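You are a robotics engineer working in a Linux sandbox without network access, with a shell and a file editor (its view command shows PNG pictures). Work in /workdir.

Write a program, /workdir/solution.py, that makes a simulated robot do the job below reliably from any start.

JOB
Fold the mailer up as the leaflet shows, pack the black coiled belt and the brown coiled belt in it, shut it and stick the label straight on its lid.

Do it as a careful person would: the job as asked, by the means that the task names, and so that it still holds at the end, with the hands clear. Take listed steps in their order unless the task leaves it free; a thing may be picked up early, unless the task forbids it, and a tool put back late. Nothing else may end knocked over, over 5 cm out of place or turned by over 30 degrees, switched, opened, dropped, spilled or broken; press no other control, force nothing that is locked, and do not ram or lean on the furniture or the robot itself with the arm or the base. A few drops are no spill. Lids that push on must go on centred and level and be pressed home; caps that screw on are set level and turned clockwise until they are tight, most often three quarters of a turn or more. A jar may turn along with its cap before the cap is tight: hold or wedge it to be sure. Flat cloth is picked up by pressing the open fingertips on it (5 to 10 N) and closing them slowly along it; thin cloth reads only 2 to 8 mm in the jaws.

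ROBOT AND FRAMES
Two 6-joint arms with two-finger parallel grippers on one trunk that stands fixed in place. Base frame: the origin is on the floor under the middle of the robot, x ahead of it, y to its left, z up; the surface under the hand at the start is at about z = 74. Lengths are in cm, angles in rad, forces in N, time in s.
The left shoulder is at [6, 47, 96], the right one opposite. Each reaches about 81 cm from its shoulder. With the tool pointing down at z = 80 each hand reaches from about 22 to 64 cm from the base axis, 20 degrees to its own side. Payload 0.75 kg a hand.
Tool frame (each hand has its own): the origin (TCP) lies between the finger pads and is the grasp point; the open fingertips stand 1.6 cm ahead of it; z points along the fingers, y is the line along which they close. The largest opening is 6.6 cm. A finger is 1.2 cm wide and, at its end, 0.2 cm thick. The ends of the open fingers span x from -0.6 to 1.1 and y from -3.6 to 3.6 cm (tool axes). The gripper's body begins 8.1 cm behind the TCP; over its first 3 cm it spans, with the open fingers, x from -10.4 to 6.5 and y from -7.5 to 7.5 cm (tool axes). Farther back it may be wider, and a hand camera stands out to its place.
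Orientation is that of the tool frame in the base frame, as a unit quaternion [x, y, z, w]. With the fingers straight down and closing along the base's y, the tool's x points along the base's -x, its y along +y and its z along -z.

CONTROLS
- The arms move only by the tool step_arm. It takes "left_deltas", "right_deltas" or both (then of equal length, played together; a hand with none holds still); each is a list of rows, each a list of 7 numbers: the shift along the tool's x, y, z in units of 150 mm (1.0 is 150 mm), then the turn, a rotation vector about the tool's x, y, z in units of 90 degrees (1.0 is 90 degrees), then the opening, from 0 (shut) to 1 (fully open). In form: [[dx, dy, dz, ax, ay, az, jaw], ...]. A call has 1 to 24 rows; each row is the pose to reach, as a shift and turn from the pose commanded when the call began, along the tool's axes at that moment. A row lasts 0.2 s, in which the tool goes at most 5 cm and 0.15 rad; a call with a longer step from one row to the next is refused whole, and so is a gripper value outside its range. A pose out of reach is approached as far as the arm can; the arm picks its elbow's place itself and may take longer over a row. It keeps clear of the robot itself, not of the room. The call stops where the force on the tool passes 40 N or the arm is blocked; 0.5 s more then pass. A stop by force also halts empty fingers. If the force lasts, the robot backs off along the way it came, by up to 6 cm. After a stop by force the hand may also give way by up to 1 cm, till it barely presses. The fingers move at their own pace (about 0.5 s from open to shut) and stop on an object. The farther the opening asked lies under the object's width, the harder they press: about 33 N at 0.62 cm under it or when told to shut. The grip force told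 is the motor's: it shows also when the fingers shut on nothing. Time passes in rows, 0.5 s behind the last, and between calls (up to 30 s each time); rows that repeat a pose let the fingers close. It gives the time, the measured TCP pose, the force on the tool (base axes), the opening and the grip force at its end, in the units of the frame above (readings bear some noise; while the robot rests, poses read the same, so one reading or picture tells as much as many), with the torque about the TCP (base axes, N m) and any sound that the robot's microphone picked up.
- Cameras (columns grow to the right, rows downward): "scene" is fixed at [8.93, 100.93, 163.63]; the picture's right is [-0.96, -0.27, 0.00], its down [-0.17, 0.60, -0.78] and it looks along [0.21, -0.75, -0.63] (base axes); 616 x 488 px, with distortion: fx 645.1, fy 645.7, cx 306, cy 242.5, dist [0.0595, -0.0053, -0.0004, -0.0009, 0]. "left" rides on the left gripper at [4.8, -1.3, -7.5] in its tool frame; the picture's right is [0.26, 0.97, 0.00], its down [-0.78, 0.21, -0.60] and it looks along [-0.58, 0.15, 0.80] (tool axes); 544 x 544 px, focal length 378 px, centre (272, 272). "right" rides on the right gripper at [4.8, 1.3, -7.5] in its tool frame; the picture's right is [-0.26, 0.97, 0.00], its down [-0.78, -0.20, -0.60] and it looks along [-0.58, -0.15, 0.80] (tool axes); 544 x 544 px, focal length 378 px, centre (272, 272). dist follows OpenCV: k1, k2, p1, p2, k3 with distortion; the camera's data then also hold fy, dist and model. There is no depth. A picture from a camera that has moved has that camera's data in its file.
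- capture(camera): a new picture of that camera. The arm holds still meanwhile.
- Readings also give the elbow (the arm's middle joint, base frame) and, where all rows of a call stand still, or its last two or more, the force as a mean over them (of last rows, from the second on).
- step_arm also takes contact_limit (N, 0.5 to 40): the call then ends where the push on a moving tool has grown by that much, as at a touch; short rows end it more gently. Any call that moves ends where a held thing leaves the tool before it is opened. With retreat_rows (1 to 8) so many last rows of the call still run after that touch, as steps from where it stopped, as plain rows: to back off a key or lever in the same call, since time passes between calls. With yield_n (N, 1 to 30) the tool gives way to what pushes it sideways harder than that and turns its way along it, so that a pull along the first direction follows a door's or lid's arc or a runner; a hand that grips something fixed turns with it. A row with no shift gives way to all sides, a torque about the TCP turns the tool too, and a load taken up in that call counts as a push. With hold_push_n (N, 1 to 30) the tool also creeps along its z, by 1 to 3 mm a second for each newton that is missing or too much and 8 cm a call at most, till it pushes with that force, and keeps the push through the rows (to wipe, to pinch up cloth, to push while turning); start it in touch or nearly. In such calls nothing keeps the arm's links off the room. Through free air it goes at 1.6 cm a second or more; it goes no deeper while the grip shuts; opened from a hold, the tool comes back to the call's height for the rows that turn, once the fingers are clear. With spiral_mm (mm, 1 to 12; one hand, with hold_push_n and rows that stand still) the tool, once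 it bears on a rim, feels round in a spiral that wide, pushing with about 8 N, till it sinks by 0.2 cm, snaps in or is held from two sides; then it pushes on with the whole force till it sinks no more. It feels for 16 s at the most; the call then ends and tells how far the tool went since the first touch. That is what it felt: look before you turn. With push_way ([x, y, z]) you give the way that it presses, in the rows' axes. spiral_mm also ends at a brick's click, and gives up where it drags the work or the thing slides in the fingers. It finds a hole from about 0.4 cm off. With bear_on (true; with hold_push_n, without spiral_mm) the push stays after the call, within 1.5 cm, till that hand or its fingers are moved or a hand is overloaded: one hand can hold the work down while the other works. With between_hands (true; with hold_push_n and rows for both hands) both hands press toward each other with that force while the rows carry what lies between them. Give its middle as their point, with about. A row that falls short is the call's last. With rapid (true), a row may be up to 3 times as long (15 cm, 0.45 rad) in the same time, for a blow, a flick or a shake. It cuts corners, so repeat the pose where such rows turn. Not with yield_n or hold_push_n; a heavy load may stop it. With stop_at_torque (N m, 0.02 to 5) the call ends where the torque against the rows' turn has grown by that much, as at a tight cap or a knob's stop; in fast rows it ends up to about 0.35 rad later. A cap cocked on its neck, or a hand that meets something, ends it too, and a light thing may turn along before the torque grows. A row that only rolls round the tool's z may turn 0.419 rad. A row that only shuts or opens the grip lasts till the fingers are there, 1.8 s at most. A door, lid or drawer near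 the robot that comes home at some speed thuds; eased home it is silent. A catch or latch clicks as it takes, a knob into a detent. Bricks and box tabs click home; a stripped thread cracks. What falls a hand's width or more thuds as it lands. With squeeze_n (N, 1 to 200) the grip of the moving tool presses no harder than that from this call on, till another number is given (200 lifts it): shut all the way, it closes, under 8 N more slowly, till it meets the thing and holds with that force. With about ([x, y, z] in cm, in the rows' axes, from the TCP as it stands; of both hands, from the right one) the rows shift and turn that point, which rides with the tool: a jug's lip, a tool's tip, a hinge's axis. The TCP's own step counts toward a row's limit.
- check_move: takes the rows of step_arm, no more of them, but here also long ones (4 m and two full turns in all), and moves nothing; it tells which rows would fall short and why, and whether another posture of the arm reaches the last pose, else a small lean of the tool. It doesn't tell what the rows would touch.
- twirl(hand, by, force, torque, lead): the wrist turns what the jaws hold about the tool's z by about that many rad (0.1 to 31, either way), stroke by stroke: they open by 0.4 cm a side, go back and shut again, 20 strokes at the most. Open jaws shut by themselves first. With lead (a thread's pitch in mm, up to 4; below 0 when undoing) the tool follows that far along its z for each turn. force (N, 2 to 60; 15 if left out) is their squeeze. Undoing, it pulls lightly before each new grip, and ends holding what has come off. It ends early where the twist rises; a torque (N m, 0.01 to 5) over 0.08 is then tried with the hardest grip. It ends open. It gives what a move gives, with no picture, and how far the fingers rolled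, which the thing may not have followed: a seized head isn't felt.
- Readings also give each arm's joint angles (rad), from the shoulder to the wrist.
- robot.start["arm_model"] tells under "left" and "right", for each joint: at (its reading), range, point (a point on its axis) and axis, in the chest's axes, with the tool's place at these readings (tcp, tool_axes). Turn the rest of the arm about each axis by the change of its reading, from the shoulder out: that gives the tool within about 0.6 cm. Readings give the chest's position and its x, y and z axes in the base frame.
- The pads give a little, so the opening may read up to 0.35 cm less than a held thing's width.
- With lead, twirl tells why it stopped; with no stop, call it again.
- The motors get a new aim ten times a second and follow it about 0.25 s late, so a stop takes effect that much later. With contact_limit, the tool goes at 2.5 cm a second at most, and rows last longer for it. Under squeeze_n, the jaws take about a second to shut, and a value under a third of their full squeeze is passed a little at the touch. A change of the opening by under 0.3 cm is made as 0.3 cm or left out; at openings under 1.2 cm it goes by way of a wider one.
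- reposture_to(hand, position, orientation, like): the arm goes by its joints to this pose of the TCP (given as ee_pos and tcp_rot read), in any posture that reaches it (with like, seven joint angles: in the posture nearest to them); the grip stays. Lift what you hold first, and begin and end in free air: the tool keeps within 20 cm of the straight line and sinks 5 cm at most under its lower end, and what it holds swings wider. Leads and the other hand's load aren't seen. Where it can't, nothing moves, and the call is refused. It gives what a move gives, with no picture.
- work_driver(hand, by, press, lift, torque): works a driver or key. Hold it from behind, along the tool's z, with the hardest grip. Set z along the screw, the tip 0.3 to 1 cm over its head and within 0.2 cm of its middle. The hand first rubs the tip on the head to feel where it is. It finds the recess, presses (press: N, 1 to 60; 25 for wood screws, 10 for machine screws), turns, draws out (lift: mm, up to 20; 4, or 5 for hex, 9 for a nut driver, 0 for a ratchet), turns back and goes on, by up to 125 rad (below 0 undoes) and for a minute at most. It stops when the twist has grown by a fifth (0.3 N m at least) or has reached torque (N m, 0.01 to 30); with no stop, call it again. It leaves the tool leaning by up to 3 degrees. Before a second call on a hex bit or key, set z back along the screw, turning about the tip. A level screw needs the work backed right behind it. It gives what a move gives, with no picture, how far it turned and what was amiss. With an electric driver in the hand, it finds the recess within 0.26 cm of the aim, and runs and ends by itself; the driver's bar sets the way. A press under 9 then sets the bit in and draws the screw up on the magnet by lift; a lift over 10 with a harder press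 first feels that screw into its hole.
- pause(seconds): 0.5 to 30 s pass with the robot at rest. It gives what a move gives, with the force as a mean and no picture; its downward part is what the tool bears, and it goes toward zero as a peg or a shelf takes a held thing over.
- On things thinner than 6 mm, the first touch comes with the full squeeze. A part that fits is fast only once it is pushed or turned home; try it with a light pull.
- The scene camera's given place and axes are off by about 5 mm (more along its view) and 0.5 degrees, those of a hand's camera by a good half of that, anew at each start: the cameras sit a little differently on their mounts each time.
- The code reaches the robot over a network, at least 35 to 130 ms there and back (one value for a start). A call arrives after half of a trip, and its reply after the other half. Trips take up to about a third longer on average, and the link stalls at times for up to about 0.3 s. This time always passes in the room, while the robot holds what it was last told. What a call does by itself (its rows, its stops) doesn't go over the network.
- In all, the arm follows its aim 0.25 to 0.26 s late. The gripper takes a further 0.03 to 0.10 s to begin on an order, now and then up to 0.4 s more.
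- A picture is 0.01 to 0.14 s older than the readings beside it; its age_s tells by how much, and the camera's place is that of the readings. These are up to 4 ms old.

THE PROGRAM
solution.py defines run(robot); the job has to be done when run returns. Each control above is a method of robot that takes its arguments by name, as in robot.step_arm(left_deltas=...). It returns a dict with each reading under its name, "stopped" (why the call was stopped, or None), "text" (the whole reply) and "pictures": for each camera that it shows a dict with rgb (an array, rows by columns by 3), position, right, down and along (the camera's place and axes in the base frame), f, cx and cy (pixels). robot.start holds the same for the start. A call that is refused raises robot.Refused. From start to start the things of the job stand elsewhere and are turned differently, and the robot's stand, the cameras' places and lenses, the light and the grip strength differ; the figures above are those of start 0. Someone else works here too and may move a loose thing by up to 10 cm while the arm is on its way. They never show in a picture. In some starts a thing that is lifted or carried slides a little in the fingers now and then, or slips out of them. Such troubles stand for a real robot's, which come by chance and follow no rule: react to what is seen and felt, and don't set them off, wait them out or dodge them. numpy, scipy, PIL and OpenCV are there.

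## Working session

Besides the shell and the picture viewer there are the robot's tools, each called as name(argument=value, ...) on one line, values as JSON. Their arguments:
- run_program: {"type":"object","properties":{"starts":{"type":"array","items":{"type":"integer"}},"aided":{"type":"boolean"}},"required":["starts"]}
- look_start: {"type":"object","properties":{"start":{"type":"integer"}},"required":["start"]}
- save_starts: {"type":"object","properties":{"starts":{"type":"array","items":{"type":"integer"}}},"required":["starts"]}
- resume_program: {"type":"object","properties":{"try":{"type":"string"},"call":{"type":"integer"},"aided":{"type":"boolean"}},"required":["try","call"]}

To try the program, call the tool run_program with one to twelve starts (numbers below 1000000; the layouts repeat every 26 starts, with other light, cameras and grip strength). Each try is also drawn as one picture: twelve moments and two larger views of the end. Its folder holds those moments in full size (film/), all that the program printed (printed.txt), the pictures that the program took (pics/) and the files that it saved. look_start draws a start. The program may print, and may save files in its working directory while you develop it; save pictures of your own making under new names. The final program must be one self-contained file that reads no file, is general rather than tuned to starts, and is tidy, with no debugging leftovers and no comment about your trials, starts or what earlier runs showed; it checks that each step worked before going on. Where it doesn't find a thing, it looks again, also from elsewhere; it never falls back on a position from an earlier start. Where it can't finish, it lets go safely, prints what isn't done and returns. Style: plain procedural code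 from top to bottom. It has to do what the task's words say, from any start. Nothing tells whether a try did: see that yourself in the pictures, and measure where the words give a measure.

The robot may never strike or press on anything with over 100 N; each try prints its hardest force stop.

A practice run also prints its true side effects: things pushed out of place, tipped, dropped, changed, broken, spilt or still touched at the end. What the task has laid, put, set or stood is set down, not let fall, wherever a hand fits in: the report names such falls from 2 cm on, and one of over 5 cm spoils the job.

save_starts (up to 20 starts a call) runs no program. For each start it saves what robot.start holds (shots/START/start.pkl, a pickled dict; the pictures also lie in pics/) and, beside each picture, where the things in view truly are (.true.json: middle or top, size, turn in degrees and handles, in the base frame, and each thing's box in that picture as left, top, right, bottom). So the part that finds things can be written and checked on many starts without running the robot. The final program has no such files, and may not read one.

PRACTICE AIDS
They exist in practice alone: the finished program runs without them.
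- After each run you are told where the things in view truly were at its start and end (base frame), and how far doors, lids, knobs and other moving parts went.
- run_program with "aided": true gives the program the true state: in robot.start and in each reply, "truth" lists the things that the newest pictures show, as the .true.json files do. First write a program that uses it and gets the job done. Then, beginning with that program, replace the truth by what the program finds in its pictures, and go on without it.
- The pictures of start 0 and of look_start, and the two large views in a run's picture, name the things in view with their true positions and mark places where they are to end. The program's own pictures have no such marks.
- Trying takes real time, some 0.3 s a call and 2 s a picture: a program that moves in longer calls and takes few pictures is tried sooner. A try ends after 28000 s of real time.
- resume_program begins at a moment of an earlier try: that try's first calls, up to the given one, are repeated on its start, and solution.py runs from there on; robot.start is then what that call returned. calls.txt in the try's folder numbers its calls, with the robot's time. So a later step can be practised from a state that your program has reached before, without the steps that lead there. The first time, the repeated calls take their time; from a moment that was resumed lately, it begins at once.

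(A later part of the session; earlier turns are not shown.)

run_program(starts=[106,111,114,117,119,122,123,125,127,129], aided=true)

```text
start 106: the program ran to its end; ended at 1258 s after 514 calls; force stops 3, the hardest at 40 N; side effects: none; picture: runs/080_start106/film.png
truly, at the start (base frame, cm): mailer middle [25.0, 2.1, 74.1], turned -92.0 degrees; coiled belt middle [50.4, 24.0, 74.9], turned 82.0 degrees; mailer inside top [25.4, 2.1, 74.3], turned -92.0 degrees; coiled belt middle [40.7, 21.7, 74.9], turned 128.0 degrees; label middle [32.5, -27.9, 81.5], turned -67.0 degrees; mailer left back ear middle [33.3, 12.6, 74.1], turned to 0.0 degrees (shut 90.0, open 0.0); mailer left lid wing middle [41.4, 11.4, 74.1], turned to 0.0 degrees (shut 90.0, open 0.0); mailer left inner wall middle [25.6, 20.4, 74.1], turned to -0.0 degrees (shut 90.0, open 0.0); mailer left wall top middle [25.5, 17.2, 74.1], turned to -0.0 degrees (shut 90.0, open 0.0); mailer left outer wall middle [25.4, 13.9, 74.1], turned to -0.0 degrees (shut 90.0, open 0.0); coiled belt middle [38.4, 35.8, 74.9], turned -130.0 degrees; mailer back wall middle [33.1, 1.8, 74.1], turned to -0.0 degrees (shut 90.0, open 0.0); mailer lid middle [41.0, 1.6, 74.1], turned to -0.0 degrees (shut 90.0, open 0.0); mailer right outer wall middle [24.6, -9.7, 74.1], turned to -0.0 degrees (shut 90.0, open 0.0); mailer right wall top middle [24.5, -13.0, 74.1], turned to -0.0 degrees (shut 90.0, open 0.0); mailer right back ear middle [32.6, -8.9, 74.1], turned to 0.0 degrees (shut 90.0, open 0.0)
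truly, at the end (base frame, cm): mailer middle [45.6, 1.7, 74.1], turned -72.0 degrees; coiled belt middle [55.2, 37.6, 74.9], turned 82.0 degrees; mailer inside top [46.0, 1.8, 74.3], turned -72.0 degrees; coiled belt middle [29.1, 32.1, 74.9], turned 129.0 degrees; label middle [32.5, -27.9, 81.5], turned -67.0 degrees; mailer left lid wing middle [47.6, 12.7, 85.1], turned to 1.2 degrees (shut 90.0, open 0.0); mailer left wall top middle [43.0, 9.8, 80.0], turned to 92.8 degrees (shut 90.0, open 0.0); mailer left outer wall middle [42.9, 10.1, 77.1], turned to 89.5 degrees (shut 90.0, open 0.0); mailer tuck flap middle [50.8, 3.3, 92.6], turned to -0.0 degrees (shut 90.0, open 0.0); mailer lid middle [50.7, 3.3, 85.0], turned to -0.0 degrees (shut 90.0, open 0.0); coiled belt middle [38.4, 35.8, 74.9], turned -130.0 degrees; mailer front wall middle [40.7, 0.1, 77.1], turned to 89.4 degrees (shut 90.0, open 0.0); mailer back wall middle [50.6, 3.3, 77.1], turned to 89.2 degrees (shut 90.0, open 0.0); label feeder middle [36.4, -26.2, 77.7], turned -67.0 degrees; mailer right lid wing middle [53.7, -6.1, 85.1], turned to -1.4 degrees (shut 90.0, open 0.0); mailer right back ear middle [51.0, -5.5, 77.0], turned to 90.6 degrees (shut 90.0, open 0.0)
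truly, parts that move: mailer left back ear turns from 90 (shut) to 0 (open) degrees: 0 at the start, -67.2 to 147.5 on the way, 89.4 at the end; mailer left lid wing turns from 90 (shut) to 0 (open) degrees: 0 at the start, 0 to 6.2 on the way, 1.2 at the end; mailer left inner wall turns from 90 (shut) to 0 (open) degrees: -0 at the start, -0 to 110.4 on the way, 86.5 at the end; mailer left wall top turns from 90 (shut) to 0 (open) degrees: -0 at the start, -1 to 95.8 on the way, 92.8 at the end; mailer left outer wall turns from 90 (shut) to 0 (open) degrees: -0 at the start, -1.4 to 90.5 on the way, 89.5 at the end; mailer back wall turns from 90 (shut) to 0 (open) degrees: -0 at the start, -0 to 143.6 on the way, 89.2 at the end; mailer lid turns from 90 (shut) to 0 (open) degrees: -0 at the start, -0.1 to 6.1 on the way, -0 at the end; mailer right outer wall turns from 90 (shut) to 0 (open) degrees: -0 at the start, -12.3 to 90.5 on the way, 29.3 at the end

start 111: the program ran to its end; ended at 1047 s after 449 calls; force stops 0; side effects: none; picture: runs/080_start111/film.png
truly, at the start (base frame, cm): mailer middle [34.3, 11.7, 74.1], turned -101.0 degrees; coiled belt middle [29.0, 36.3, 74.9], turned -64.0 degrees; mailer inside top [34.7, 11.6, 74.3], turned -101.0 degrees; coiled belt middle [28.1, 56.9, 74.9], turned -73.0 degrees; label middle [55.5, -19.9, 81.5], turned -82.0 degrees; mailer right front ear middle [24.4, 2.8, 74.1], turned to -0.0 degrees (shut 90.0, open 0.0); mailer right outer wall middle [31.9, 0.1, 74.1], turned to -0.0 degrees (shut 90.0, open 0.0); mailer right wall top middle [31.3, -3.1, 74.1], turned to -0.0 degrees (shut 90.0, open 0.0); mailer front wall middle [26.4, 13.3, 74.1], turned to 0.0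 degrees (shut 90.0, open 0.0); mailer right inner wall middle [30.7, -6.2, 74.1], turned to -0.0 degrees (shut 90.0, open 0.0); mailer right back ear middle [40.0, -0.4, 74.1], turned to 0.0 degrees (shut 90.0, open 0.0); mailer back wall middle [42.2, 10.1, 74.1], turned to -0.0 degrees (shut 90.0, open 0.0); coiled belt middle [43.4, 45.8, 74.9], turned -130.0 degrees; mailer left inner wall middle [37.9, 29.6, 74.1], turned to -0.0 degrees (shut 90.0, open 0.0); mailer left front ear middle [28.6, 23.8, 74.1], turned to -0.0 degrees (shut 90.0, open 0.0); mailer left wall top middle [37.3, 26.5, 74.1], turned to -0.0 degrees (shut 90.0, open 0.0)
truly, at the end (base frame, cm): mailer middle [36.5, -7.4, 74.1], turned -91.0 degrees; coiled belt middle [29.0, 36.3, 74.9], turned -64.0 degrees; mailer inside top [36.9, -7.4, 74.3], turned -91.0 degrees; coiled belt middle [28.1, 56.9, 74.9], turned -73.0 degrees; label middle [55.5, -19.9, 81.5], turned -82.0 degrees; mailer left lid wing middle [41.9, 2.3, 85.1], turned to 1.3 degrees (shut 90.0, open 0.0); mailer left wall top middle [36.7, 1.1, 80.0], turned to 93.8 degrees (shut 90.0, open 0.0); mailer left outer wall middle [36.7, 1.4, 77.1], turned to 89.5 degrees (shut 90.0, open 0.0); mailer left inner wall middle [36.7, 0.7, 77.1], turned to 85.5 degrees (shut 90.0, open 0.0); mailer tuck flap middle [41.7, -7.6, 92.6], turned to -0.0 degrees (shut 90.0, open 0.0); mailer lid middle [41.7, -7.6, 85.0], turned to 0.5 degrees (shut 90.0, open 0.0); mailer front wall middle [31.4, -7.3, 77.1], turned to 90.7 degrees (shut 90.0, open 0.0); mailer back wall middle [41.7, -7.6, 77.1], turned to 89.4 degrees (shut 90.0, open 0.0); mailer right inner wall middle [36.1, -24.9, 76.4], turned to 5.5 degrees (shut 90.0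, open 0.0); mailer right lid wing middle [41.5, -17.4, 85.1], turned to -0.4 degrees (shut 90.0, open 0.0); mailer right wall top middle [36.1, -22.4, 74.4], turned to 32.9 degrees (shut 90.0, open 0.0)
truly, parts that move: mailer right front ear turns from 90 (shut) to 0 (open) degrees: -0 at the start, -27.9 to 150.3 on the way, 87.7 at the end; mailer right outer wall turns from 90 (shut) to 0 (open) degrees: -0 at the start, -11.1 to 4.1 on the way, 0.8 at the end; mailer right wall top turns from 90 (shut) to 0 (open) degrees: -0 at the start, -1.1 to 33.2 on the way, 32.9 at the end; mailer front wall turns from 90 (shut) to 0 (open) degrees: 0 at the start, 0 to 146.5 on the way, 90.7 at the end; mailer right inner wall turns from 90 (shut) to 0 (open) degrees: -0 at the start, -0 to 19.3 on the way, 5.5 at the end; mailer right back ear turns from 90 (shut) to 0 (open) degrees: 0 at the start, -16.1 to 30.8 on the way, 30.7 at the end; mailer back wall turns from 90 (shut) to 0 (open) degrees: -0 at the start, -0 to 143.4 on the way, 89.4 at the end; mailer left inner wall turns from 90 (shut) to 0 (open) degrees: -0 at the start, -0 to 111.6 on the way, 85.5 at the end

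start 114: the program ran to its end; ended at 1884 s after 762 calls; force stops 0; side effects: none; picture: runs/080_start114/film.png
truly, at the start (base frame, cm): mailer middle [35.2, 0.5, 74.1], turned -118.0 degrees; coiled belt middle [58.6, 22.7, 74.9], turned 33.0 degrees; mailer inside top [35.5, 0.3, 74.3], turned -118.0 degrees; coiled belt middle [30.9, 26.8, 74.9], turned 33.0 degrees; label middle [56.8, -32.9, 81.5], turned -73.0 degrees; mailer right outer wall middle [29.6, -9.9, 74.1], turned to -0.0 degrees (shut 90.0, open 0.0); mailer right back ear middle [37.1, -12.7, 74.1], turned to 0.0 degrees (shut 90.0, open 0.0); mailer right wall top middle [28.0, -12.8, 74.1], turned to -0.0 degrees (shut 90.0, open 0.0); mailer right inner wall middle [26.5, -15.6, 74.1], turned to -0.0 degrees (shut 90.0, open 0.0); mailer back wall middle [42.3, -3.4, 74.1], turned to -0.0 degrees (shut 90.0, open 0.0); mailer right front ear middle [23.1, -5.2, 74.1], turned to -0.0 degrees (shut 90.0, open 0.0); mailer right lid wing middle [44.6, -15.8, 74.1], turned to 0.0 degrees (shut 90.0, open 0.0); mailer front wall middle [28.1, 4.3, 74.1], turned to 0.0 degrees (shut 90.0, open 0.0); mailer lid middle [49.3, -7.1, 74.1], turned to -0.0 degrees (shut 90.0, open 0.0); mailer left back ear middle [47.3, 6.2, 74.1], turned to 0.0 degrees (shut 90.0, open 0.0); mailer tuck flap middle [56.0, -10.7, 74.1], turned to -0.0 degrees (shut 90.0, open 0.0)
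truly, at the end (base frame, cm): mailer middle [27.9, -8.9, 74.1], turned 23.0 degrees; coiled belt middle [23.6, -8.5, 75.2], turned 118.0 degrees; mailer inside top [27.7, -8.5, 74.3], turned 23.0 degrees; coiled belt middle [30.3, -6.5, 75.2], turned -68.0 degrees; label middle [56.8, -32.9, 81.5], turned -73.0 degrees; mailer left lid wing middle [20.1, -9.6, 84.8], turned to 99.0 degrees (shut 90.0, open 0.0); mailer tuck flap middle [27.3, -7.5, 90.7], turned to 66.8 degrees (shut 90.0, open 0.0); mailer left wall top middle [20.0, -12.3, 80.0], turned to 92.9 degrees (shut 90.0, open 0.0); mailer lid middle [26.1, -4.7, 85.0], turned to 5.9 degrees (shut 90.0, open 0.0); mailer left outer wall middle [19.7, -12.4, 77.1], turned to 89.5 degrees (shut 90.0, open 0.0); mailer left inner wall middle [20.4, -12.1, 77.1], turned to 86.4 degrees (shut 90.0, open 0.0); mailer back wall middle [25.8, -4.2, 77.1], turned to 90.6 degrees (shut 90.0, open 0.0); mailer front wall middle [29.9, -13.6, 77.1], turned to 91.0 degrees (shut 90.0, open 0.0); mailer right outer wall middle [38.7, -4.2, 74.2], turned to 0.0 degrees (shut 90.0, open 0.0); mailer right wall top middle [41.7, -2.9, 74.2], turned to 0.1 degrees (shut 90.0, open 0.0); mailer right inner wall middle [44.7, -1.7, 74.2], turned to 0.9 degrees (shut 90.0, open 0.0)
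truly, parts that move: mailer right outer wall turns from 90 (shut) to 0 (open) degrees: -0 at the start, -6.6 to 5.6 on the way, 0 at the end; mailer right back ear turns from 90 (shut) to 0 (open) degrees: 0 at the start, -13.7 to 151.9 on the way, 72.6 at the end; mailer right wall top turns from 90 (shut) to 0 (open) degrees: -0 at the start, -0.8 to 13.1 on the way, 0.1 at the end; mailer right inner wall turns from 90 (shut) to 0 (open) degrees: -0 at the start, -0 to 15.5 on the way, 0.9 at the end; mailer back wall turns from 90 (shut) to 0 (open) degrees: -0 at the start, -0 to 142.4 on the way, 90.6 at the end; mailer right front ear turns from 90 (shut) to 0 (open) degrees: -0 at the start, -27.9 to 141.6 on the way, 45.5 at the end; mailer right lid wing turns from 90 (shut) to 0 (open) degrees: 0 at the start, -1.9 to 161 on the way, 95.6 at the end; mailer front wall turns from 90 (shut) to 0 (open) degrees: 0 at the start, 0 to 146.9 on the way, 91 at the end

start 117: the program ran to its end; ended at 1378 s after 573 calls; force stops 0; side effects: none; picture: runs/080_start117/film.png
truly, at the start (base frame, cm): mailer middle [35.5, 10.7, 74.1], turned -108.0 degrees; coiled belt middle [27.7, 33.9, 74.9], turned 91.0 degrees; mailer inside top [35.9, 10.6, 74.3], turned -108.0 degrees; coiled belt middle [63.2, 28.2, 74.9], turned -100.0 degrees; label middle [57.7, -28.1, 81.5], turned -106.0 degrees; mailer right inner wall middle [30.0, -6.7, 74.1], turned to -0.0 degrees (shut 90.0, open 0.0); mailer right wall top middle [31.0, -3.6, 74.1], turned to -0.0 degrees (shut 90.0, open 0.0); mailer right outer wall middle [32.0, -0.5, 74.1], turned to -0.0 degrees (shut 90.0, open 0.0); mailer right back ear middle [39.9, -1.9, 74.1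], turned to 0.0 degrees (shut 90.0, open 0.0); mailer right lid wing middle [47.9, -3.5, 74.1], turned to 0.0 degrees (shut 90.0, open 0.0); mailer right front ear middle [24.7, 2.9, 74.1], turned to -0.0 degrees (shut 90.0, open 0.0); mailer back wall middle [43.3, 8.3, 74.1], turned to -0.0 degrees (shut 90.0, open 0.0); coiled belt middle [48.4, 35.8, 74.9], turned -130.0 degrees; mailer left inner wall middle [41.1, 28.2, 74.1], turned to -0.0 degrees (shut 90.0, open 0.0); mailer lid middle [50.8, 5.9, 74.1], turned to -0.0 degrees (shut 90.0, open 0.0); mailer front wall middle [27.9, 13.2, 74.1], turned to 0.0 degrees (shut 90.0, open 0.0)
truly, at the end (base frame, cm): label middle [41.4, 4.4, 80.0], turned -72.0 degrees; mailer left wall top middle [38.1, 14.9, 80.0], turned to 91.4 degrees (shut 90.0, open 0.0); mailer left outer wall middle [38.0, 15.2, 77.1], turned to 89.5 degrees (shut 90.0, open 0.0); coiled belt middle [48.4, 35.8, 74.9], turned -130.0 degrees; mailer left lid wing middle [38.6, 13.8, 77.7], turned to 100.5 degrees (shut 90.0, open 0.0); mailer lid middle [40.8, 6.8, 79.8], turned to 91.5 degrees (shut 90.0, open 0.0); mailer front wall middle [35.8, 5.2, 77.1], turned to 89.2 degrees (shut 90.0, open 0.0); mailer tuck flap middle [36.1, 5.3, 77.0], turned to 88.1 degrees (shut 90.0, open 0.0); mailer back wall middle [45.6, 8.3, 77.1], turned to 91.2 degrees (shut 90.0, open 0.0); label feeder middle [61.9, -29.2, 77.7], turned -106.0 degrees; mailer right wall top middle [43.4, -1.3, 80.0], turned to 94.8 degrees (shut 90.0, open 0.0)
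truly, parts that move: mailer right inner wall turns from 90 (shut) to 0 (open) degrees: -0 at the start, -0 to 109.6 on the way, 84.5 at the end; mailer right wall top turns from 90 (shut) to 0 (open) degrees: -0 at the start, -0.7 to 99.3 on the way, 94.8 at the end; mailer right outer wall turns from 90 (shut) to 0 (open) degrees: -0 at the start, -11.4 to 90.5 on the way, 89.6 at the end; mailer right back ear turns from 90 (shut) to 0 (open) degrees: 0 at the start, -19 to 154 on the way, 89.5 at the end; mailer right lid wing turns from 90 (shut) to 0 (open) degrees: 0 at the start, -2.3 to 167.8 on the way, 99.7 at the end; mailer right front ear turns from 90 (shut) to 0 (open) degrees: -0 at the start, -33 to 141.1 on the way, 89.4 at the end; mailer back wall turns from 90 (shut) to 0 (open) degrees: -0 at the start, -0 to 102.9 on the way, 91.2 at the end; mailer left inner wall turns from 90 (shut) to 0 (open) degrees: -0 at the start, -0 to 109.5 on the way, 87.9 at the end

start 119: the program ran to its end; ended at 1139 s after 483 calls; force stops 3, the hardest at 47 N; side effects: none; picture: runs/080_start119/film.png
truly, at the start (base frame, cm): mailer middle [29.9, 9.2, 74.1], turned -71.0 degrees; coiled belt middle [27.8, 47.3, 74.9], turned -160.0 degrees; mailer inside top [30.3, 9.3, 74.3], turned -71.0 degrees; coiled belt middle [56.6, 23.1, 74.9], turned 23.0 degrees; label middle [37.6, -23.8, 81.5], turned -61.0 degrees; mailer right front ear middle [25.8, -3.5, 74.1], turned to -0.0 degrees (shut 90.0, open 0.0); mailer right outer wall middle [33.7, -2.0, 74.1], turned to -0.0 degrees (shut 90.0, open 0.0); mailer right wall top middle [34.8, -5.1, 74.1], turned to -0.0 degrees (shut 90.0, open 0.0); mailer right inner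 wall middle [35.8, -8.1, 74.1], turned to -0.0 degrees (shut 90.0, open 0.0); mailer front wall middle [22.2, 6.6, 74.1], turned to 0.0 degrees (shut 90.0, open 0.0); mailer right back ear middle [40.9, 1.6, 74.1], turned to 0.0 degrees (shut 90.0, open 0.0); mailer back wall middle [37.6, 11.8, 74.1], turned to -0.0 degrees (shut 90.0, open 0.0); label feeder middle [41.3, -21.7, 77.7], turned -61.0 degrees; mailer right lid wing middle [48.3, 5.1, 74.1], turned to 0.0 degrees (shut 90.0, open 0.0); mailer left front ear middle [18.9, 16.8, 74.1], turned to -0.0 degrees (shut 90.0, open 0.0); coiled belt middle [43.4, 40.8, 74.9], turned -130.0 degrees
truly, at the end (base frame, cm): mailer middle [44.2, 8.5, 74.1], turned -95.0 degrees; coiled belt middle [27.8, 47.3, 74.9], turned -160.0 degrees; mailer inside top [44.6, 8.4, 74.3], turned -95.0 degrees; coiled belt middle [57.1, 39.6, 74.9], turned 24.0 degrees; label middle [37.6, -23.8, 81.5], turned -61.0 degrees; mailer left lid wing middle [51.4, 17.7, 85.0], turned to 1.4 degrees (shut 90.0, open 0.0); mailer left wall top middle [45.4, 20.9, 79.1], turned to 44.9 degrees (shut 90.0, open 0.0); mailer left inner wall middle [45.1, 18.3, 80.6], turned to 58.9 degrees (shut 90.0, open 0.0); mailer left outer wall middle [45.2, 19.1, 76.5], turned to 51.0 degrees (shut 90.0, open 0.0); mailer left front ear middle [41.9, 17.5, 77.1], turned to 83.8 degrees (shut 90.0, open 0.0); mailer left back ear middle [48.3, 16.7, 77.2], turned to 89.2 degrees (shut 90.0, open 0.0); mailer tuck flap middle [51.3, 7.8, 92.5], turned to -0.0 degrees (shut 90.0, open 0.0); coiled belt middle [43.4, 40.8, 74.9], turned -130.0 degrees; mailer lid middle [50.6, 7.9, 85.0], turned to 1.2 degrees (shut 90.0, open 0.0); mailer front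 wall middle [38.8, 9.0, 77.1], turned to 85.0 degrees (shut 90.0, open 0.0); mailer back wall middle [49.7, 8.0, 77.1], turned to 83.0 degrees (shut 90.0, open 0.0)
truly, parts that move: mailer right front ear turns from 90 (shut) to 0 (open) degrees: -0 at the start, -51.1 to -0 on the way, -26.9 at the end; mailer right outer wall turns from 90 (shut) to 0 (open) degrees: -0 at the start, -6.7 to 0.1 on the way, 0 at the end; mailer right wall top turns from 90 (shut) to 0 (open) degrees: -0 at the start, -0.3 to 2 on the way, -0 at the end; mailer right inner wall turns from 90 (shut) to 0 (open) degrees: -0 at the start, -0 to 3 on the way, 0 at the end; mailer front wall turns from 90 (shut) to 0 (open) degrees: 0 at the start, 0 to 152.7 on the way, 85 at the end; mailer right back ear turns from 90 (shut) to 0 (open) degrees: 0 at the start, -11.3 to 0.1 on the way, -1.1 at the end; mailer back wall turns from 90 (shut) to 0 (open) degrees: -0 at the start, -0 to 141.5 on the way, 83 at the end; mailer right lid wing turns from 90 (shut) to 0 (open) degrees: 0 at the start, 0 to 0.1 on the way, 0.1 at the end

start 122: the program ran to its end; ended at 1304 s after 548 calls; force stops 0; side effects: none; picture: runs/080_start122/film.png
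truly, at the start (base frame, cm): mailer middle [33.5, 2.5, 74.1], turned -117.0 degrees; coiled belt middle [32.3, 29.9, 74.9], turned 158.0 degrees; mailer inside top [33.9, 2.3, 74.3], turned -117.0 degrees; coiled belt middle [44.1, 48.6, 74.9], turned -51.0 degrees; label middle [54.1, -31.8, 81.5], turned -80.0 degrees; mailer right back ear middle [35.8, -10.7, 74.1], turned to 0.0 degrees (shut 90.0, open 0.0); mailer right outer wall middle [28.2, -8.1, 74.1], turned to -0.0 degrees (shut 90.0, open 0.0); mailer right wall top middle [26.8, -11.0, 74.1], turned to -0.0 degrees (shut 90.0, open 0.0); mailer back wall middle [40.8, -1.2, 74.1], turned to -0.0 degrees (shut 90.0, open 0.0); mailer right inner wall middle [25.3, -13.9, 74.1], turned to -0.0 degrees (shut 90.0, open 0.0); mailer right lid wing middle [43.5, -13.6, 74.1], turned to 0.0 degrees (shut 90.0, open 0.0); mailer right front ear middle [21.6, -3.6, 74.1], turned to -0.0 degrees (shut 90.0, open 0.0); mailer lid middle [47.9, -4.7, 74.1], turned to -0.0 degrees (shut 90.0, open 0.0); mailer front wall middle [26.3, 6.1, 74.1], turned to 0.0 degrees (shut 90.0, open 0.0); mailer left back ear middle [45.5, 8.5, 74.1], turned to 0.0 degrees (shut 90.0, open 0.0); mailer left inner wall middle [41.8, 18.8, 74.1], turned to -0.0 degrees (shut 90.0, open 0.0)
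truly, at the end (base frame, cm): label middle [39.9, 1.3, 80.0], turned -62.0 degrees; coiled belt middle [43.4, 35.8, 74.9], turned -130.0 degrees; mailer left wall top middle [35.2, 11.4, 80.0], turned to 93.8 degrees (shut 90.0, open 0.0); mailer left outer wall middle [35.1, 11.7, 77.1], turned to 89.5 degrees (shut 90.0, open 0.0); mailer left lid wing middle [35.8, 10.6, 77.7], turned to 93.3 degrees (shut 90.0, open 0.0); label feeder middle [58.3, -31.0, 77.7], turned -80.0 degrees; mailer lid middle [39.3, 3.9, 79.8], turned to 91.5 degrees (shut 90.0, open 0.0); mailer right wall top middle [43.3, -3.6, 80.0], turned to 94.8 degrees (shut 90.0, open 0.0); mailer back wall middle [43.8, 6.3, 77.1], turned to 91.2 degrees (shut 90.0, open 0.0); mailer tuck flap middle [35.0, 1.5, 77.0], turned to 88.1 degrees (shut 90.0, open 0.0); mailer front wall middle [34.7, 1.4, 77.1], turned to 89.3 degrees (shut 90.0, open 0.0); mailer right inner wall middle [43.1, -3.3, 77.1], turned to 84.5 degrees (shut 90.0, open 0.0)
truly, parts that move: mailer right back ear turns from 90 (shut) to 0 (open) degrees: 0 at the start, -15 to 152.2 on the way, 89.5 at the end; mailer right outer wall turns from 90 (shut) to 0 (open) degrees: -0 at the start, -10.1 to 90.4 on the way, 89.6 at the end; mailer right wall top turns from 90 (shut) to 0 (open) degrees: -0 at the start, -0.7 to 99.1 on the way, 94.8 at the end; mailer back wall turns from 90 (shut) to 0 (open) degrees: -0 at the start, -0 to 101.4 on the way, 91.2 at the end; mailer right inner wall turns from 90 (shut) to 0 (open) degrees: -0 at the start, -0 to 109 on the way, 84.5 at the end; mailer right lid wing turns from 90 (shut) to 0 (open) degrees: 0 at the start, -0.8 to 166.5 on the way, 98.6 at the end; mailer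 right front ear turns from 90 (shut) to 0 (open) degrees: -0 at the start, -27.9 to 139.2 on the way, 89.4 at the end; mailer lid turns from 90 (shut) to 0 (open) degrees: -0 at the start, -9 to 91.5 on the way, 91.5 at the end

start 123: the program ran to its end; ended at 1590 s after 638 calls; force stops 0; side effects: none; picture: runs/080_start123/film.png
truly, at the start (base frame, cm): mailer middle [35.6, 20.2, 74.1], turned -107.0 degrees; coiled belt middle [63.9, 28.4, 74.9], turned -149.0 degrees; mailer inside top [36.0, 20.1, 74.3], turned -107.0 degrees; coiled belt middle [64.5, 38.2, 74.9], turned 26.0 degrees; label middle [49.4, -21.5, 81.5], turned -126.0 degrees; mailer right inner wall middle [30.2, 2.7, 74.1], turned to -0.0 degrees (shut 90.0, open 0.0); mailer right wall top middle [31.2, 5.8, 74.1], turned to -0.0 degrees (shut 90.0, open 0.0); mailer right back ear middle [40.0, 7.6, 74.1], turned to 0.0 degrees (shut 90.0, open 0.0); mailer right outer wall middle [32.1, 8.9, 74.1], turned to -0.0 degrees (shut 90.0, open 0.0); mailer right lid wing middle [48.1, 6.1, 74.1], turned to 0.0 degrees (shut 90.0, open 0.0); mailer right front ear middle [24.8, 12.3, 74.1], turned to -0.0 degrees (shut 90.0, open 0.0); mailer left wall top middle [40.0, 34.6, 74.1], turned to -0.0 degrees (shut 90.0, open 0.0); mailer left outer wall middle [39.0, 31.5, 74.1], turned to -0.0 degrees (shut 90.0, open 0.0); mailer left inner wall middle [40.9, 37.7, 74.1], turned to -0.0 degrees (shut 90.0, open 0.0); mailer left front ear middle [31.1, 32.8, 74.1], turned to -0.0 degrees (shut 90.0, open 0.0); coiled belt middle [48.4, 40.8, 74.9], turned -130.0 degrees
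truly, at the end (base frame, cm): label middle [40.5, 3.9, 80.0], turned -75.0 degrees; mailer left wall top middle [38.2, 14.5, 80.1], turned to 89.1 degrees (shut 90.0, open 0.0); mailer left outer wall middle [38.1, 14.9, 77.1], turned to 89.5 degrees (shut 90.0, open 0.0); coiled belt middle [48.4, 40.8, 74.9], turned -130.0 degrees; mailer left lid wing middle [38.6, 13.6, 77.7], turned to 95.3 degrees (shut 90.0, open 0.0); label feeder middle [52.9, -24.0, 77.7], turned -126.0 degrees; mailer lid middle [40.4, 6.3, 79.8], turned to 91.5 degrees (shut 90.0, open 0.0); mailer front wall middle [35.4, 5.0, 77.1], turned to 89.3 degrees (shut 90.0, open 0.0); mailer tuck flap middle [35.7, 5.0, 77.0], turned to 88.1 degrees (shut 90.0, open 0.0); mailer back wall middle [45.3, 7.6, 77.1], turned to 91.2 degrees (shut 90.0, open 0.0); mailer right wall top middle [42.6, -1.9, 80.0], turned to 94.4 degrees (shut 90.0, open 0.0); mailer right outer wall middle [42.7, -2.2, 77.1], turned to 89.6 degrees (shut 90.0, open 0.0)
truly, parts that move: mailer right inner wall turns from 90 (shut) to 0 (open) degrees: -0 at the start, -0 to 109.1 on the way, 84.9 at the end; mailer right wall top turns from 90 (shut) to 0 (open) degrees: -0 at the start, -0.3 to 99.7 on the way, 94.4 at the end; mailer right back ear turns from 90 (shut) to 0 (open) degrees: 0 at the start, -18.5 to 152.3 on the way, 89.5 at the end; mailer right outer wall turns from 90 (shut) to 0 (open) degrees: -0 at the start, -11.5 to 90.4 on the way, 89.6 at the end; mailer right lid wing turns from 90 (shut) to 0 (open) degrees: 0 at the start, 0 to 161.9 on the way, 96 at the end; mailer right front ear turns from 90 (shut) to 0 (open) degrees: -0 at the start, -27.9 to 143.3 on the way, 89.4 at the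 end; mailer left wall top turns from 90 (shut) to 0 (open) degrees: -0 at the start, -0.5 to 96.8 on the way, 89.1 at the end; mailer left outer wall turns from 90 (shut) to 0 (open) degrees: -0 at the start, -2.1 to 90.7 on the way, 89.5 at the end

start 125: the program ran to its end; ended at 1844 s after 771 calls; force stops 1, the hardest at 42 N; side effects: none; picture: runs/080_start125/film.png
truly, at the start (base frame, cm): mailer middle [25.0, 6.3, 74.1], turned -115.0 degrees; coiled belt middle [30.2, 31.7, 74.9], turned -88.0 degrees; mailer inside top [25.3, 6.1, 74.3], turned -115.0 degrees; coiled belt middle [48.4, 23.9, 74.9], turned -45.0 degrees; label middle [40.9, -19.2, 81.5], turned -113.0 degrees; mailer right lid wing middle [35.4, -9.4, 74.1], turned to 0.0 degrees (shut 90.0, open 0.0); mailer lid middle [39.5, -0.5, 74.1], turned to -0.0 degrees (shut 90.0, open 0.0); mailer right back ear middle [27.7, -6.8, 74.1], turned to 0.0 degrees (shut 90.0, open 0.0); mailer back wall middle [32.3, 2.9, 74.1], turned to -0.0 degrees (shut 90.0, open 0.0); mailer tuck flap middle [46.4, -3.6, 74.1], turned to -0.0 degrees (shut 90.0, open 0.0); label feeder middle [44.9, -20.8, 77.7], turned -113.0 degrees; mailer right outer wall middle [20.0, -4.5, 74.1], turned to -0.0 degrees (shut 90.0, open 0.0); mailer left lid wing middle [43.7, 8.5, 74.1], turned to 0.0 degrees (shut 90.0, open 0.0); mailer right wall top middle [18.6, -7.5, 74.1], turned to -0.0 degrees (shut 90.0, open 0.0); mailer left back ear middle [36.7, 12.7, 74.1], turned to 0.0 degrees (shut 90.0, open 0.0); mailer right inner wall middle [17.3, -10.4, 74.1], turned to -0.0 degrees (shut 90.0, open 0.0)
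truly, at the end (base frame, cm): label middle [41.5, 10.2, 80.0], turned -69.0 degrees; mailer left wall top middle [37.8, 20.5, 80.0], turned to 94.9 degrees (shut 90.0, open 0.0); coiled belt middle [38.4, 40.8, 74.9], turned -130.0 degrees; mailer left outer wall middle [37.6, 20.8, 77.1], turned to 89.6 degrees (shut 90.0, open 0.0); mailer left inner wall middle [37.9, 20.2, 77.1], turned to 84.4 degrees (shut 90.0, open 0.0); mailer left lid wing middle [38.3, 19.5, 77.7], turned to 98.2 degrees (shut 90.0, open 0.0); label feeder middle [44.9, -20.8, 77.7], turned -113.0 degrees; mailer lid middle [40.8, 12.6, 79.8], turned to 91.5 degrees (shut 90.0, open 0.0); mailer front wall middle [35.9, 10.7, 77.1], turned to 89.3 degrees (shut 90.0, open 0.0); mailer tuck flap middle [36.2, 10.8, 77.0], turned to 88.1 degrees (shut 90.0, open 0.0); mailer back wall middle [45.5, 14.4, 77.1], turned to 91.2 degrees (shut 90.0, open 0.0); mailer right wall top middle [43.8, 4.6, 80.0], turned to 94.8 degrees (shut 90.0, open 0.0); mailer right inner wall middle [43.7, 5.0, 77.1], turned to 84.5 degrees (shut 90.0, open 0.0); mailer right outer wall middle [43.9, 4.3, 77.1], turned to 89.6 degrees (shut 90.0, open 0.0)
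truly, parts that move: mailer right lid wing turns from 90 (shut) to 0 (open) degrees: 0 at the start, -0.8 to 167.5 on the way, 99.6 at the end; mailer lid turns from 90 (shut) to 0 (open) degrees: -0 at the start, -8.3 to 91.5 on the way, 91.5 at the end; mailer right back ear turns from 90 (shut) to 0 (open) degrees: 0 at the start, -12.7 to 152.5 on the way, 89.5 at the end; mailer back wall turns from 90 (shut) to 0 (open) degrees: -0 at the start, -0 to 101.8 on the way, 91.2 at the end; mailer tuck flap turns from 90 (shut) to 0 (open) degrees: -0 at the start, -0 to 113.8 on the way, 88.1 at the end; mailer right outer wall turns from 90 (shut) to 0 (open) degrees: -0 at the start, -6 to 90.4 on the way, 89.6 at the end; mailer left lid wing turns from 90 (shut) to 0 (open) degrees: 0 at the start, 0 to 165.4 on the way, 98.2 at the end; mailer right wall top turns from 90 (shut) to 0 (open) degrees: -0 at the start, -0.4 to 99.5 on the way, 94.8 at the end

start 127: the program ran to its end; ended at 1246 s after 516 calls; force stops 0; side effects: none; picture: runs/080_start127/film.png
truly, at the start (base frame, cm): mailer middle [33.1, 8.4, 74.1], turned -89.0 degrees; coiled belt middle [63.9, 22.3, 74.9], turned -74.0 degrees; mailer inside top [33.5, 8.4, 74.3], turned -89.0 degrees; coiled belt middle [46.9, 26.3, 74.9], turned -61.0 degrees; label middle [49.8, -27.4, 81.5], turned -73.0 degrees; mailer right inner wall middle [33.4, -9.9, 74.1], turned to -0.0 degrees (shut 90.0, open 0.0); mailer right wall top middle [33.3, -6.7, 74.1], turned to -0.0 degrees (shut 90.0, open 0.0); mailer right outer wall middle [33.3, -3.4, 74.1], turned to -0.0 degrees (shut 90.0, open 0.0); mailer right back ear middle [41.2, -2.3, 74.1], turned to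 0.0 degrees (shut 90.0, open 0.0); mailer right front ear middle [25.3, -2.5, 74.1], turned to -0.0 degrees (shut 90.0, open 0.0); mailer left wall top middle [32.9, 23.5, 74.1], turned to -0.0 degrees (shut 90.0, open 0.0); mailer left outer wall middle [32.9, 20.2, 74.1], turned to -0.0 degrees (shut 90.0, open 0.0); mailer left inner wall middle [32.8, 26.6, 74.1], turned to -0.0 degrees (shut 90.0, open 0.0); mailer left back ear middle [40.9, 19.2, 74.1], turned to 0.0 degrees (shut 90.0, open 0.0); mailer left front ear middle [25.0, 19.0, 74.1], turned to -0.0 degrees (shut 90.0, open 0.0); mailer right lid wing middle [49.3, -1.2, 74.1], turned to 0.0 degrees (shut 90.0, open 0.0)
truly, at the end (base frame, cm): label middle [43.4, 5.8, 80.0], turned -69.0 degrees; mailer left wall top middle [39.3, 16.0, 80.0], turned to 93.5 degrees (shut 90.0, open 0.0); mailer left outer wall middle [39.2, 16.3, 77.1], turned to 89.5 degrees (shut 90.0, open 0.0); coiled belt middle [48.4, 35.8, 74.9], turned -130.0 degrees; mailer left lid wing middle [39.8, 15.1, 77.7], turned to 97.3 degrees (shut 90.0, open 0.0); label feeder middle [53.9, -26.2, 77.7], turned -73.0 degrees; mailer lid middle [42.6, 8.1, 79.8], turned to 91.5 degrees (shut 90.0, open 0.0); mailer front wall middle [37.7, 6.2, 77.1], turned to 89.3 degrees (shut 90.0, open 0.0); mailer tuck flap middle [38.0, 6.3, 77.0], turned to 88.1 degrees (shut 90.0, open 0.0); mailer back wall middle [47.3, 10.1, 77.1], turned to 91.2 degrees (shut 90.0, open 0.0)
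truly, parts that move: mailer right inner wall turns from 90 (shut) to 0 (open) degrees: -0 at the start, -0 to 109 on the way, 84.5 at the end; mailer right wall top turns from 90 (shut) to 0 (open) degrees: -0 at the start, -0.5 to 98.1 on the way, 94.8 at the end; mailer right outer wall turns from 90 (shut) to 0 (open) degrees: -0 at the start, -7.5 to 90.5 on the way, 89.6 at the end; mailer right back ear turns from 90 (shut) to 0 (open) degrees: 0 at the start, -12.9 to 153.9 on the way, 89.5 at the end; mailer right front ear turns from 90 (shut) to 0 (open) degrees: -0 at the start, -27 to 138.3 on the way, 89.4 at the end; mailer left wall top turns from 90 (shut) to 0 (open) degrees: -0 at the start, -0.6 to 95.8 on the way, 93.5 at the end; mailer left outer wall turns from 90 (shut) to 0 (open) degrees: -0 at the start, -0.7 to 90.5 on the way, 89.5 at the end; mailer left inner wall turns from 90 (shut) to 0 (open) degrees: -0 at the start, -0 to 109.3 on the way, 85.8 at the end

start 129: the program ran to its end; ended at 315 s after 126 calls; force stops 0; side effects: none; picture: runs/080_start129/film.png
truly, at the start (base frame, cm): mailer middle [37.7, -1.6, 74.1], turned -147.0 degrees; coiled belt middle [59.2, 15.9, 74.9], turned 114.0 degrees; mailer inside top [37.9, -1.9, 74.3], turned -147.0 degrees; coiled belt middle [63.2, -20.6, 74.9], turned 4.0 degrees; label middle [34.5, -32.3, 81.5], turned -134.0 degrees; mailer right lid wing middle [38.1, -20.4, 74.1], turned to 0.0 degrees (shut 90.0, open 0.0); label feeder middle [37.6, -35.3, 77.7], turned -134.0 degrees; mailer right back ear middle [33.0, -14.1, 74.1], turned to 0.0 degrees (shut 90.0, open 0.0); mailer front wall middle [33.3, 5.2, 74.1], turned to 0.0 degrees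 (shut 90.0, open 0.0); mailer lid middle [46.4, -15.1, 74.1], turned to -0.0 degrees (shut 90.0, open 0.0); mailer right front ear middle [24.4, -0.7, 74.1], turned to -0.0 degrees (shut 90.0, open 0.0); mailer back wall middle [42.1, -8.4, 74.1], turned to -0.0 degrees (shut 90.0, open 0.0); mailer tuck flap middle [50.5, -21.4, 74.1], turned to -0.0 degrees (shut 90.0, open 0.0); mailer right outer wall middle [27.8, -8.0, 74.1], turned to -0.0 degrees (shut 90.0, open 0.0); mailer right wall top middle [25.0, -9.8, 74.1], turned to -0.0 degrees (shut 90.0, open 0.0); mailer right inner wall middle [22.3, -11.5, 74.1], turned to -0.0 degrees (shut 90.0, open 0.0)
truly, at the end (base frame, cm): mailer middle [37.7, -1.6, 74.1], turned -147.0 degrees; mailer inside top [37.9, -1.9, 74.3], turned -147.0 degrees; coiled belt middle [46.2, -48.5, 74.9], turned 4.0 degrees; label middle [34.5, -32.3, 81.5], turned -134.0 degrees; mailer left inner wall middle [53.1, 8.3, 74.1], turned to -0.0 degrees (shut 90.0, open 0.0); mailer left wall top middle [50.4, 6.6, 74.1], turned to -0.0 degrees (shut 90.0, open 0.0); mailer left outer wall middle [47.6, 4.8, 74.1], turned to -0.0 degrees (shut 90.0, open 0.0); mailer left front ear middle [42.4, 10.9, 74.1], turned to -0.0 degrees (shut 90.0, open 0.0); mailer left back ear middle [51.0, -2.5, 74.1], turned to 0.0 degrees (shut 90.0, open 0.0); label feeder middle [37.6, -35.3, 77.7], turned -134.0 degrees; coiled belt middle [70.2, 8.7, 74.9], turned -175.0 degrees; mailer front wall middle [33.3, 5.2, 74.1], turned to 0.0 degrees (shut 90.0, open 0.0); mailer left lid wing middle [54.7, -9.8, 74.1], turned to 0.0 degrees (shut 90.0, open 0.0); mailer back wall middle [42.1, -8.4, 74.1], turned to -0.0 degrees (shut 90.0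, open 0.0); mailer lid middle [46.4, -15.1, 74.1], turned to -0.0 degrees (shut 90.0, open 0.0); mailer right lid wing middle [38.1, -20.4, 74.1], turned to 0.0 degrees (shut 90.0, open 0.0)
truly, parts that move: mailer right lid wing turns from 90 (shut) to 0 (open) degrees: 0 at the start, 0 to 0 on the way, 0 at the end; mailer right back ear turns from 90 (shut) to 0 (open) degrees: 0 at the start, 0 to 0 on the way, 0 at the end; mailer front wall turns from 90 (shut) to 0 (open) degrees: 0 at the start, 0 to 0 on the way, 0 at the end; mailer lid turns from 90 (shut) to 0 (open) degrees: -0 at the start, -0 to -0 on the way, -0 at the end; mailer right front ear turns from 90 (shut) to 0 (open) degrees: -0 at the start, -0 to -0 on the way, -0 at the end; mailer back wall turns from 90 (shut) to 0 (open) degrees: -0 at the start, -0 to -0 on the way, -0 at the end; mailer tuck flap turns from 90 (shut) to 0 (open) degrees: -0 at the start, -0 to -0 on the way, -0 at the end; mailer right outer wall turns from 90 (shut) to 0 (open) degrees: -0 at the start, -0 to -0 on the way, -0 at the end
```

```bash
cd /workdir; for s in 129 119 106 111; do echo "=== $s"; cat runs/080_start$s/out.txt | cut -c1-170 | grep -v 'drag drag' | tail -22; done
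```

```text
=== 129
  ** calibrate/calibrate t=41 right hand out of reach, approac : row 6 (row 6: joint 5 at its end (1 is at the shoulder); short by 0.9 
    calibrate/calibrate calibrated 0.91
  ** move_belt/pick_up_belt t=152 right hand out of reach, approac : row 4 (row 4: joint 2, 6 at its end (1 is at the shoulder); short by 0
Trying to put the black belt aside: row 4 (row 4: joint 2, 6 at its end (1 is at the shoulder); short by 0.8 cm and 0.0 rad)
clear_belts_away/back_off t=174 #78 moved [0. 0. 0.] |  
Trying to put the black belt aside: the black belt has moved
clear_belts_away/back_off t=217 #93 moved [0. 0. 0.] |  
  ** pick_up_belt/travel t=239 right hand out of reach, approac : row 6 (row 6: joint 6 at its end (1 is at the shoulder); short by 2.1 
Trying to put the black belt aside: row 6 (row 6: joint 6 at its end (1 is at the shoulder); short by 2.1 cm and 0.017 rad)
clear_belts_away/back_off t=268 #109 moved [0. 0. 0.] |  
  ** move_belt/pick_up_belt t=288 right hand out of reach, approac : row 4 (row 4: joint 2, 6 at its end (1 is at the shoulder); short by 0
Trying to put the black belt aside: row 4 (row 4: joint 2, 6 at its end (1 is at the shoulder); short by 0.8 cm and 0.0 rad)
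clear_belts_away/back_off t=315 #126 moved [0. 0. 0.] |  
TROUBLE could not put the black belt aside
=== 119
build_side t=732 #310 moved [ 1.7 -0.5 -1. ] |  
build_side t=768 #324 moved [-0.1 -0.1  0. ] | front=79 lfe=84 
  >> right_back_wall ('left',) [43.5  9.6 -0.5] 0.0
build_side t=818 #346 moved [ 1.9 -0.9 -4. ] |  
  >> right_back_wall ('left',) [43.4  8.7 -0.5] 0.0
build_side t=863 #367 moved [ 1.2 -0.3 -3. ] |  
  >> right_back_wall ('left',) [42.6 10.4  0.5] 0.0
build_side t=911 #388 moved [ 1.5 -0.7 -3. ] |  
build_side t=946 #402 moved [-0.2 -0.2  1. ] |  
    lift_side_wall/pry pry 0.13 50.0 0.09
build_side t=994 #424 moved [ 0.1 -0.2 -1. ] |  
    build_side/roll_side_wall squeezed 0.84 [-0.96  8.66  2.93]
build_side t=1026 #438 moved [0. 0. 0.] | lt=44 
Trying to lock the left wall: roll side wall did not work
back_off t=1046 #447 moved [0. 0. 0.] | lo=51 li=62 
  ** build_side/roll_side_wall t=1066 stopped in row 22 (left hand) : the force on the tool passed its limit at 47 N (the readings are from 
Trying to lock the left wall: stopped in row 22 (left hand): the force on the tool passed its limit at 47 N (the readings are from after the stop); the commanded pose is 
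back_off t=1093 #465 moved [ 0.  -0.3 -1. ] | front=84 lo=51 lt=44 li=61 
  ** build_side/roll_side_wall t=1113 stopped in row 21 (left hand) : the force on the tool passed its limit at 40 N (the readings are from 
Trying to lock the left wall: stopped in row 21 (left hand): the force on the tool passed its limit at 40 N (the readings are from after the stop); the commanded pose is 
back_off t=1139 #483 moved [ 0.2 -0.2 -1. ] | lo=51 lt=45 li=59 
TROUBLE could not lock the left wall
=== 106
    lift_side_wall/pry pry 0.14 50.0 -1.3
build_side t=1022 #427 moved [0.  0.2 1. ] | rfe=86 
    build_side/roll_side_wall squeezed 0.5 [0.14 7.97 5.89]
  ** build_side/roll_side_wall t=1039 stopped in row 5 (right hand) : the force on the tool passed its limit at 40 N (the readings are from 
  ** build_side/roll_side_wall t=1041 stopped in row 4 (right hand) : the held thing left the tool; the commanded pose is now the measured o
Trying to lock the right wall: stopped in row 5 (right hand): the force on the tool passed its limit at 40 N (the readings are from after the stop); the commanded pose is
back_off t=1068 #445 moved [0.  0.9 1. ] |  
build_side/take_over t=1090 #453 moved [0. 0. 0.] | ri=16 
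    build_side/roll_side_wall squeezed 1.39 [-0.05  7.75  6.  ]
    build_side/roll_side_wall squeezed 1.34 [0.36 7.84 5.93]
  ** build_side/roll_side_wall t=1107 stopped in row 5 (right hand) : the force on the tool passed its limit at 40 N (the readings are from 
Trying to lock the right wall: stopped in row 5 (right hand): the force on the tool passed its limit at 40 N (the readings are from after the stop); the commanded pose is
back_off t=1136 #470 moved [ 0.6  0.3 -1. ] |  
build_side/take_over t=1158 #478 moved [0.1 0.  0. ] | ri=16 
    build_side/roll_side_wall squeezed 1.47 [0.03 7.86 5.88]
  ** build_side/roll_side_wall t=1173 stopped in row 5 (right hand) : the force on the tool passed its limit at 40 N (the readings are from 
Trying to lock the right wall: stopped in row 5 (right hand): the force on the tool passed its limit at 40 N (the readings are from after the stop); the commanded pose is
back_off t=1202 #494 moved [ 0.4 -4.1  1. ] |  
build_side/take_over t=1224 #502 moved [ 0.1 -0.3  0. ] | ri=12 
Trying to lock the right wall: row 1 steps farther than a row can; nothing moved
back_off t=1258 #513 moved [0. 0. 0.] |  
TROUBLE could not lock the right wall
=== 111
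    lift_side_wall/pry pry -0.44 50.0 -0.78
build_side t=784 #339 moved [-0.1 -0.1  1. ] | lt=89 li=92 rfe=83 ri=6 
    build_side/roll_side_wall squeezed 0.2 [-1.22  7.97  2.67]
build_side t=816 #353 moved [-0.1 -0.1 -1. ] | rfe=88 ri=6 
Trying to lock the right wall: roll side wall did not work
back_off t=838 #362 moved [0. 0. 0.] |  
build_side/take_over t=855 #369 moved [0.  0.1 0. ] |  
    build_side/roll_side_wall squeezed 0.2 [-1.14  7.89  2.67]
build_side t=886 #382 moved [-0.1  0.  -1. ] | ri=6 
Trying to lock the right wall: roll side wall did not work
back_off t=907 #391 moved [0.  0.1 0. ] |  
build_side/take_over t=924 #398 moved [0.  0.1 0. ] |  
    build_side/roll_side_wall squeezed 0.2 [-1.15  7.91  2.61]
build_side t=956 #411 moved [-0.1  0.  -1. ] | ri=6 
Trying to lock the right wall: roll side wall did not work
back_off t=977 #420 moved [0.1 0.2 1. ] |  
build_side/take_over t=995 #427 moved [ 0.   0.2 -1. ] |  
    build_side/roll_side_wall squeezed 0.2 [-1.08  8.02  2.65]
build_side t=1025 #440 moved [-0.1  0.   0. ] | ri=6 
Trying to lock the right wall: roll side wall did not work
back_off t=1046 #449 moved [0. 0. 1.] |  
TROUBLE could not lock the right wall
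```

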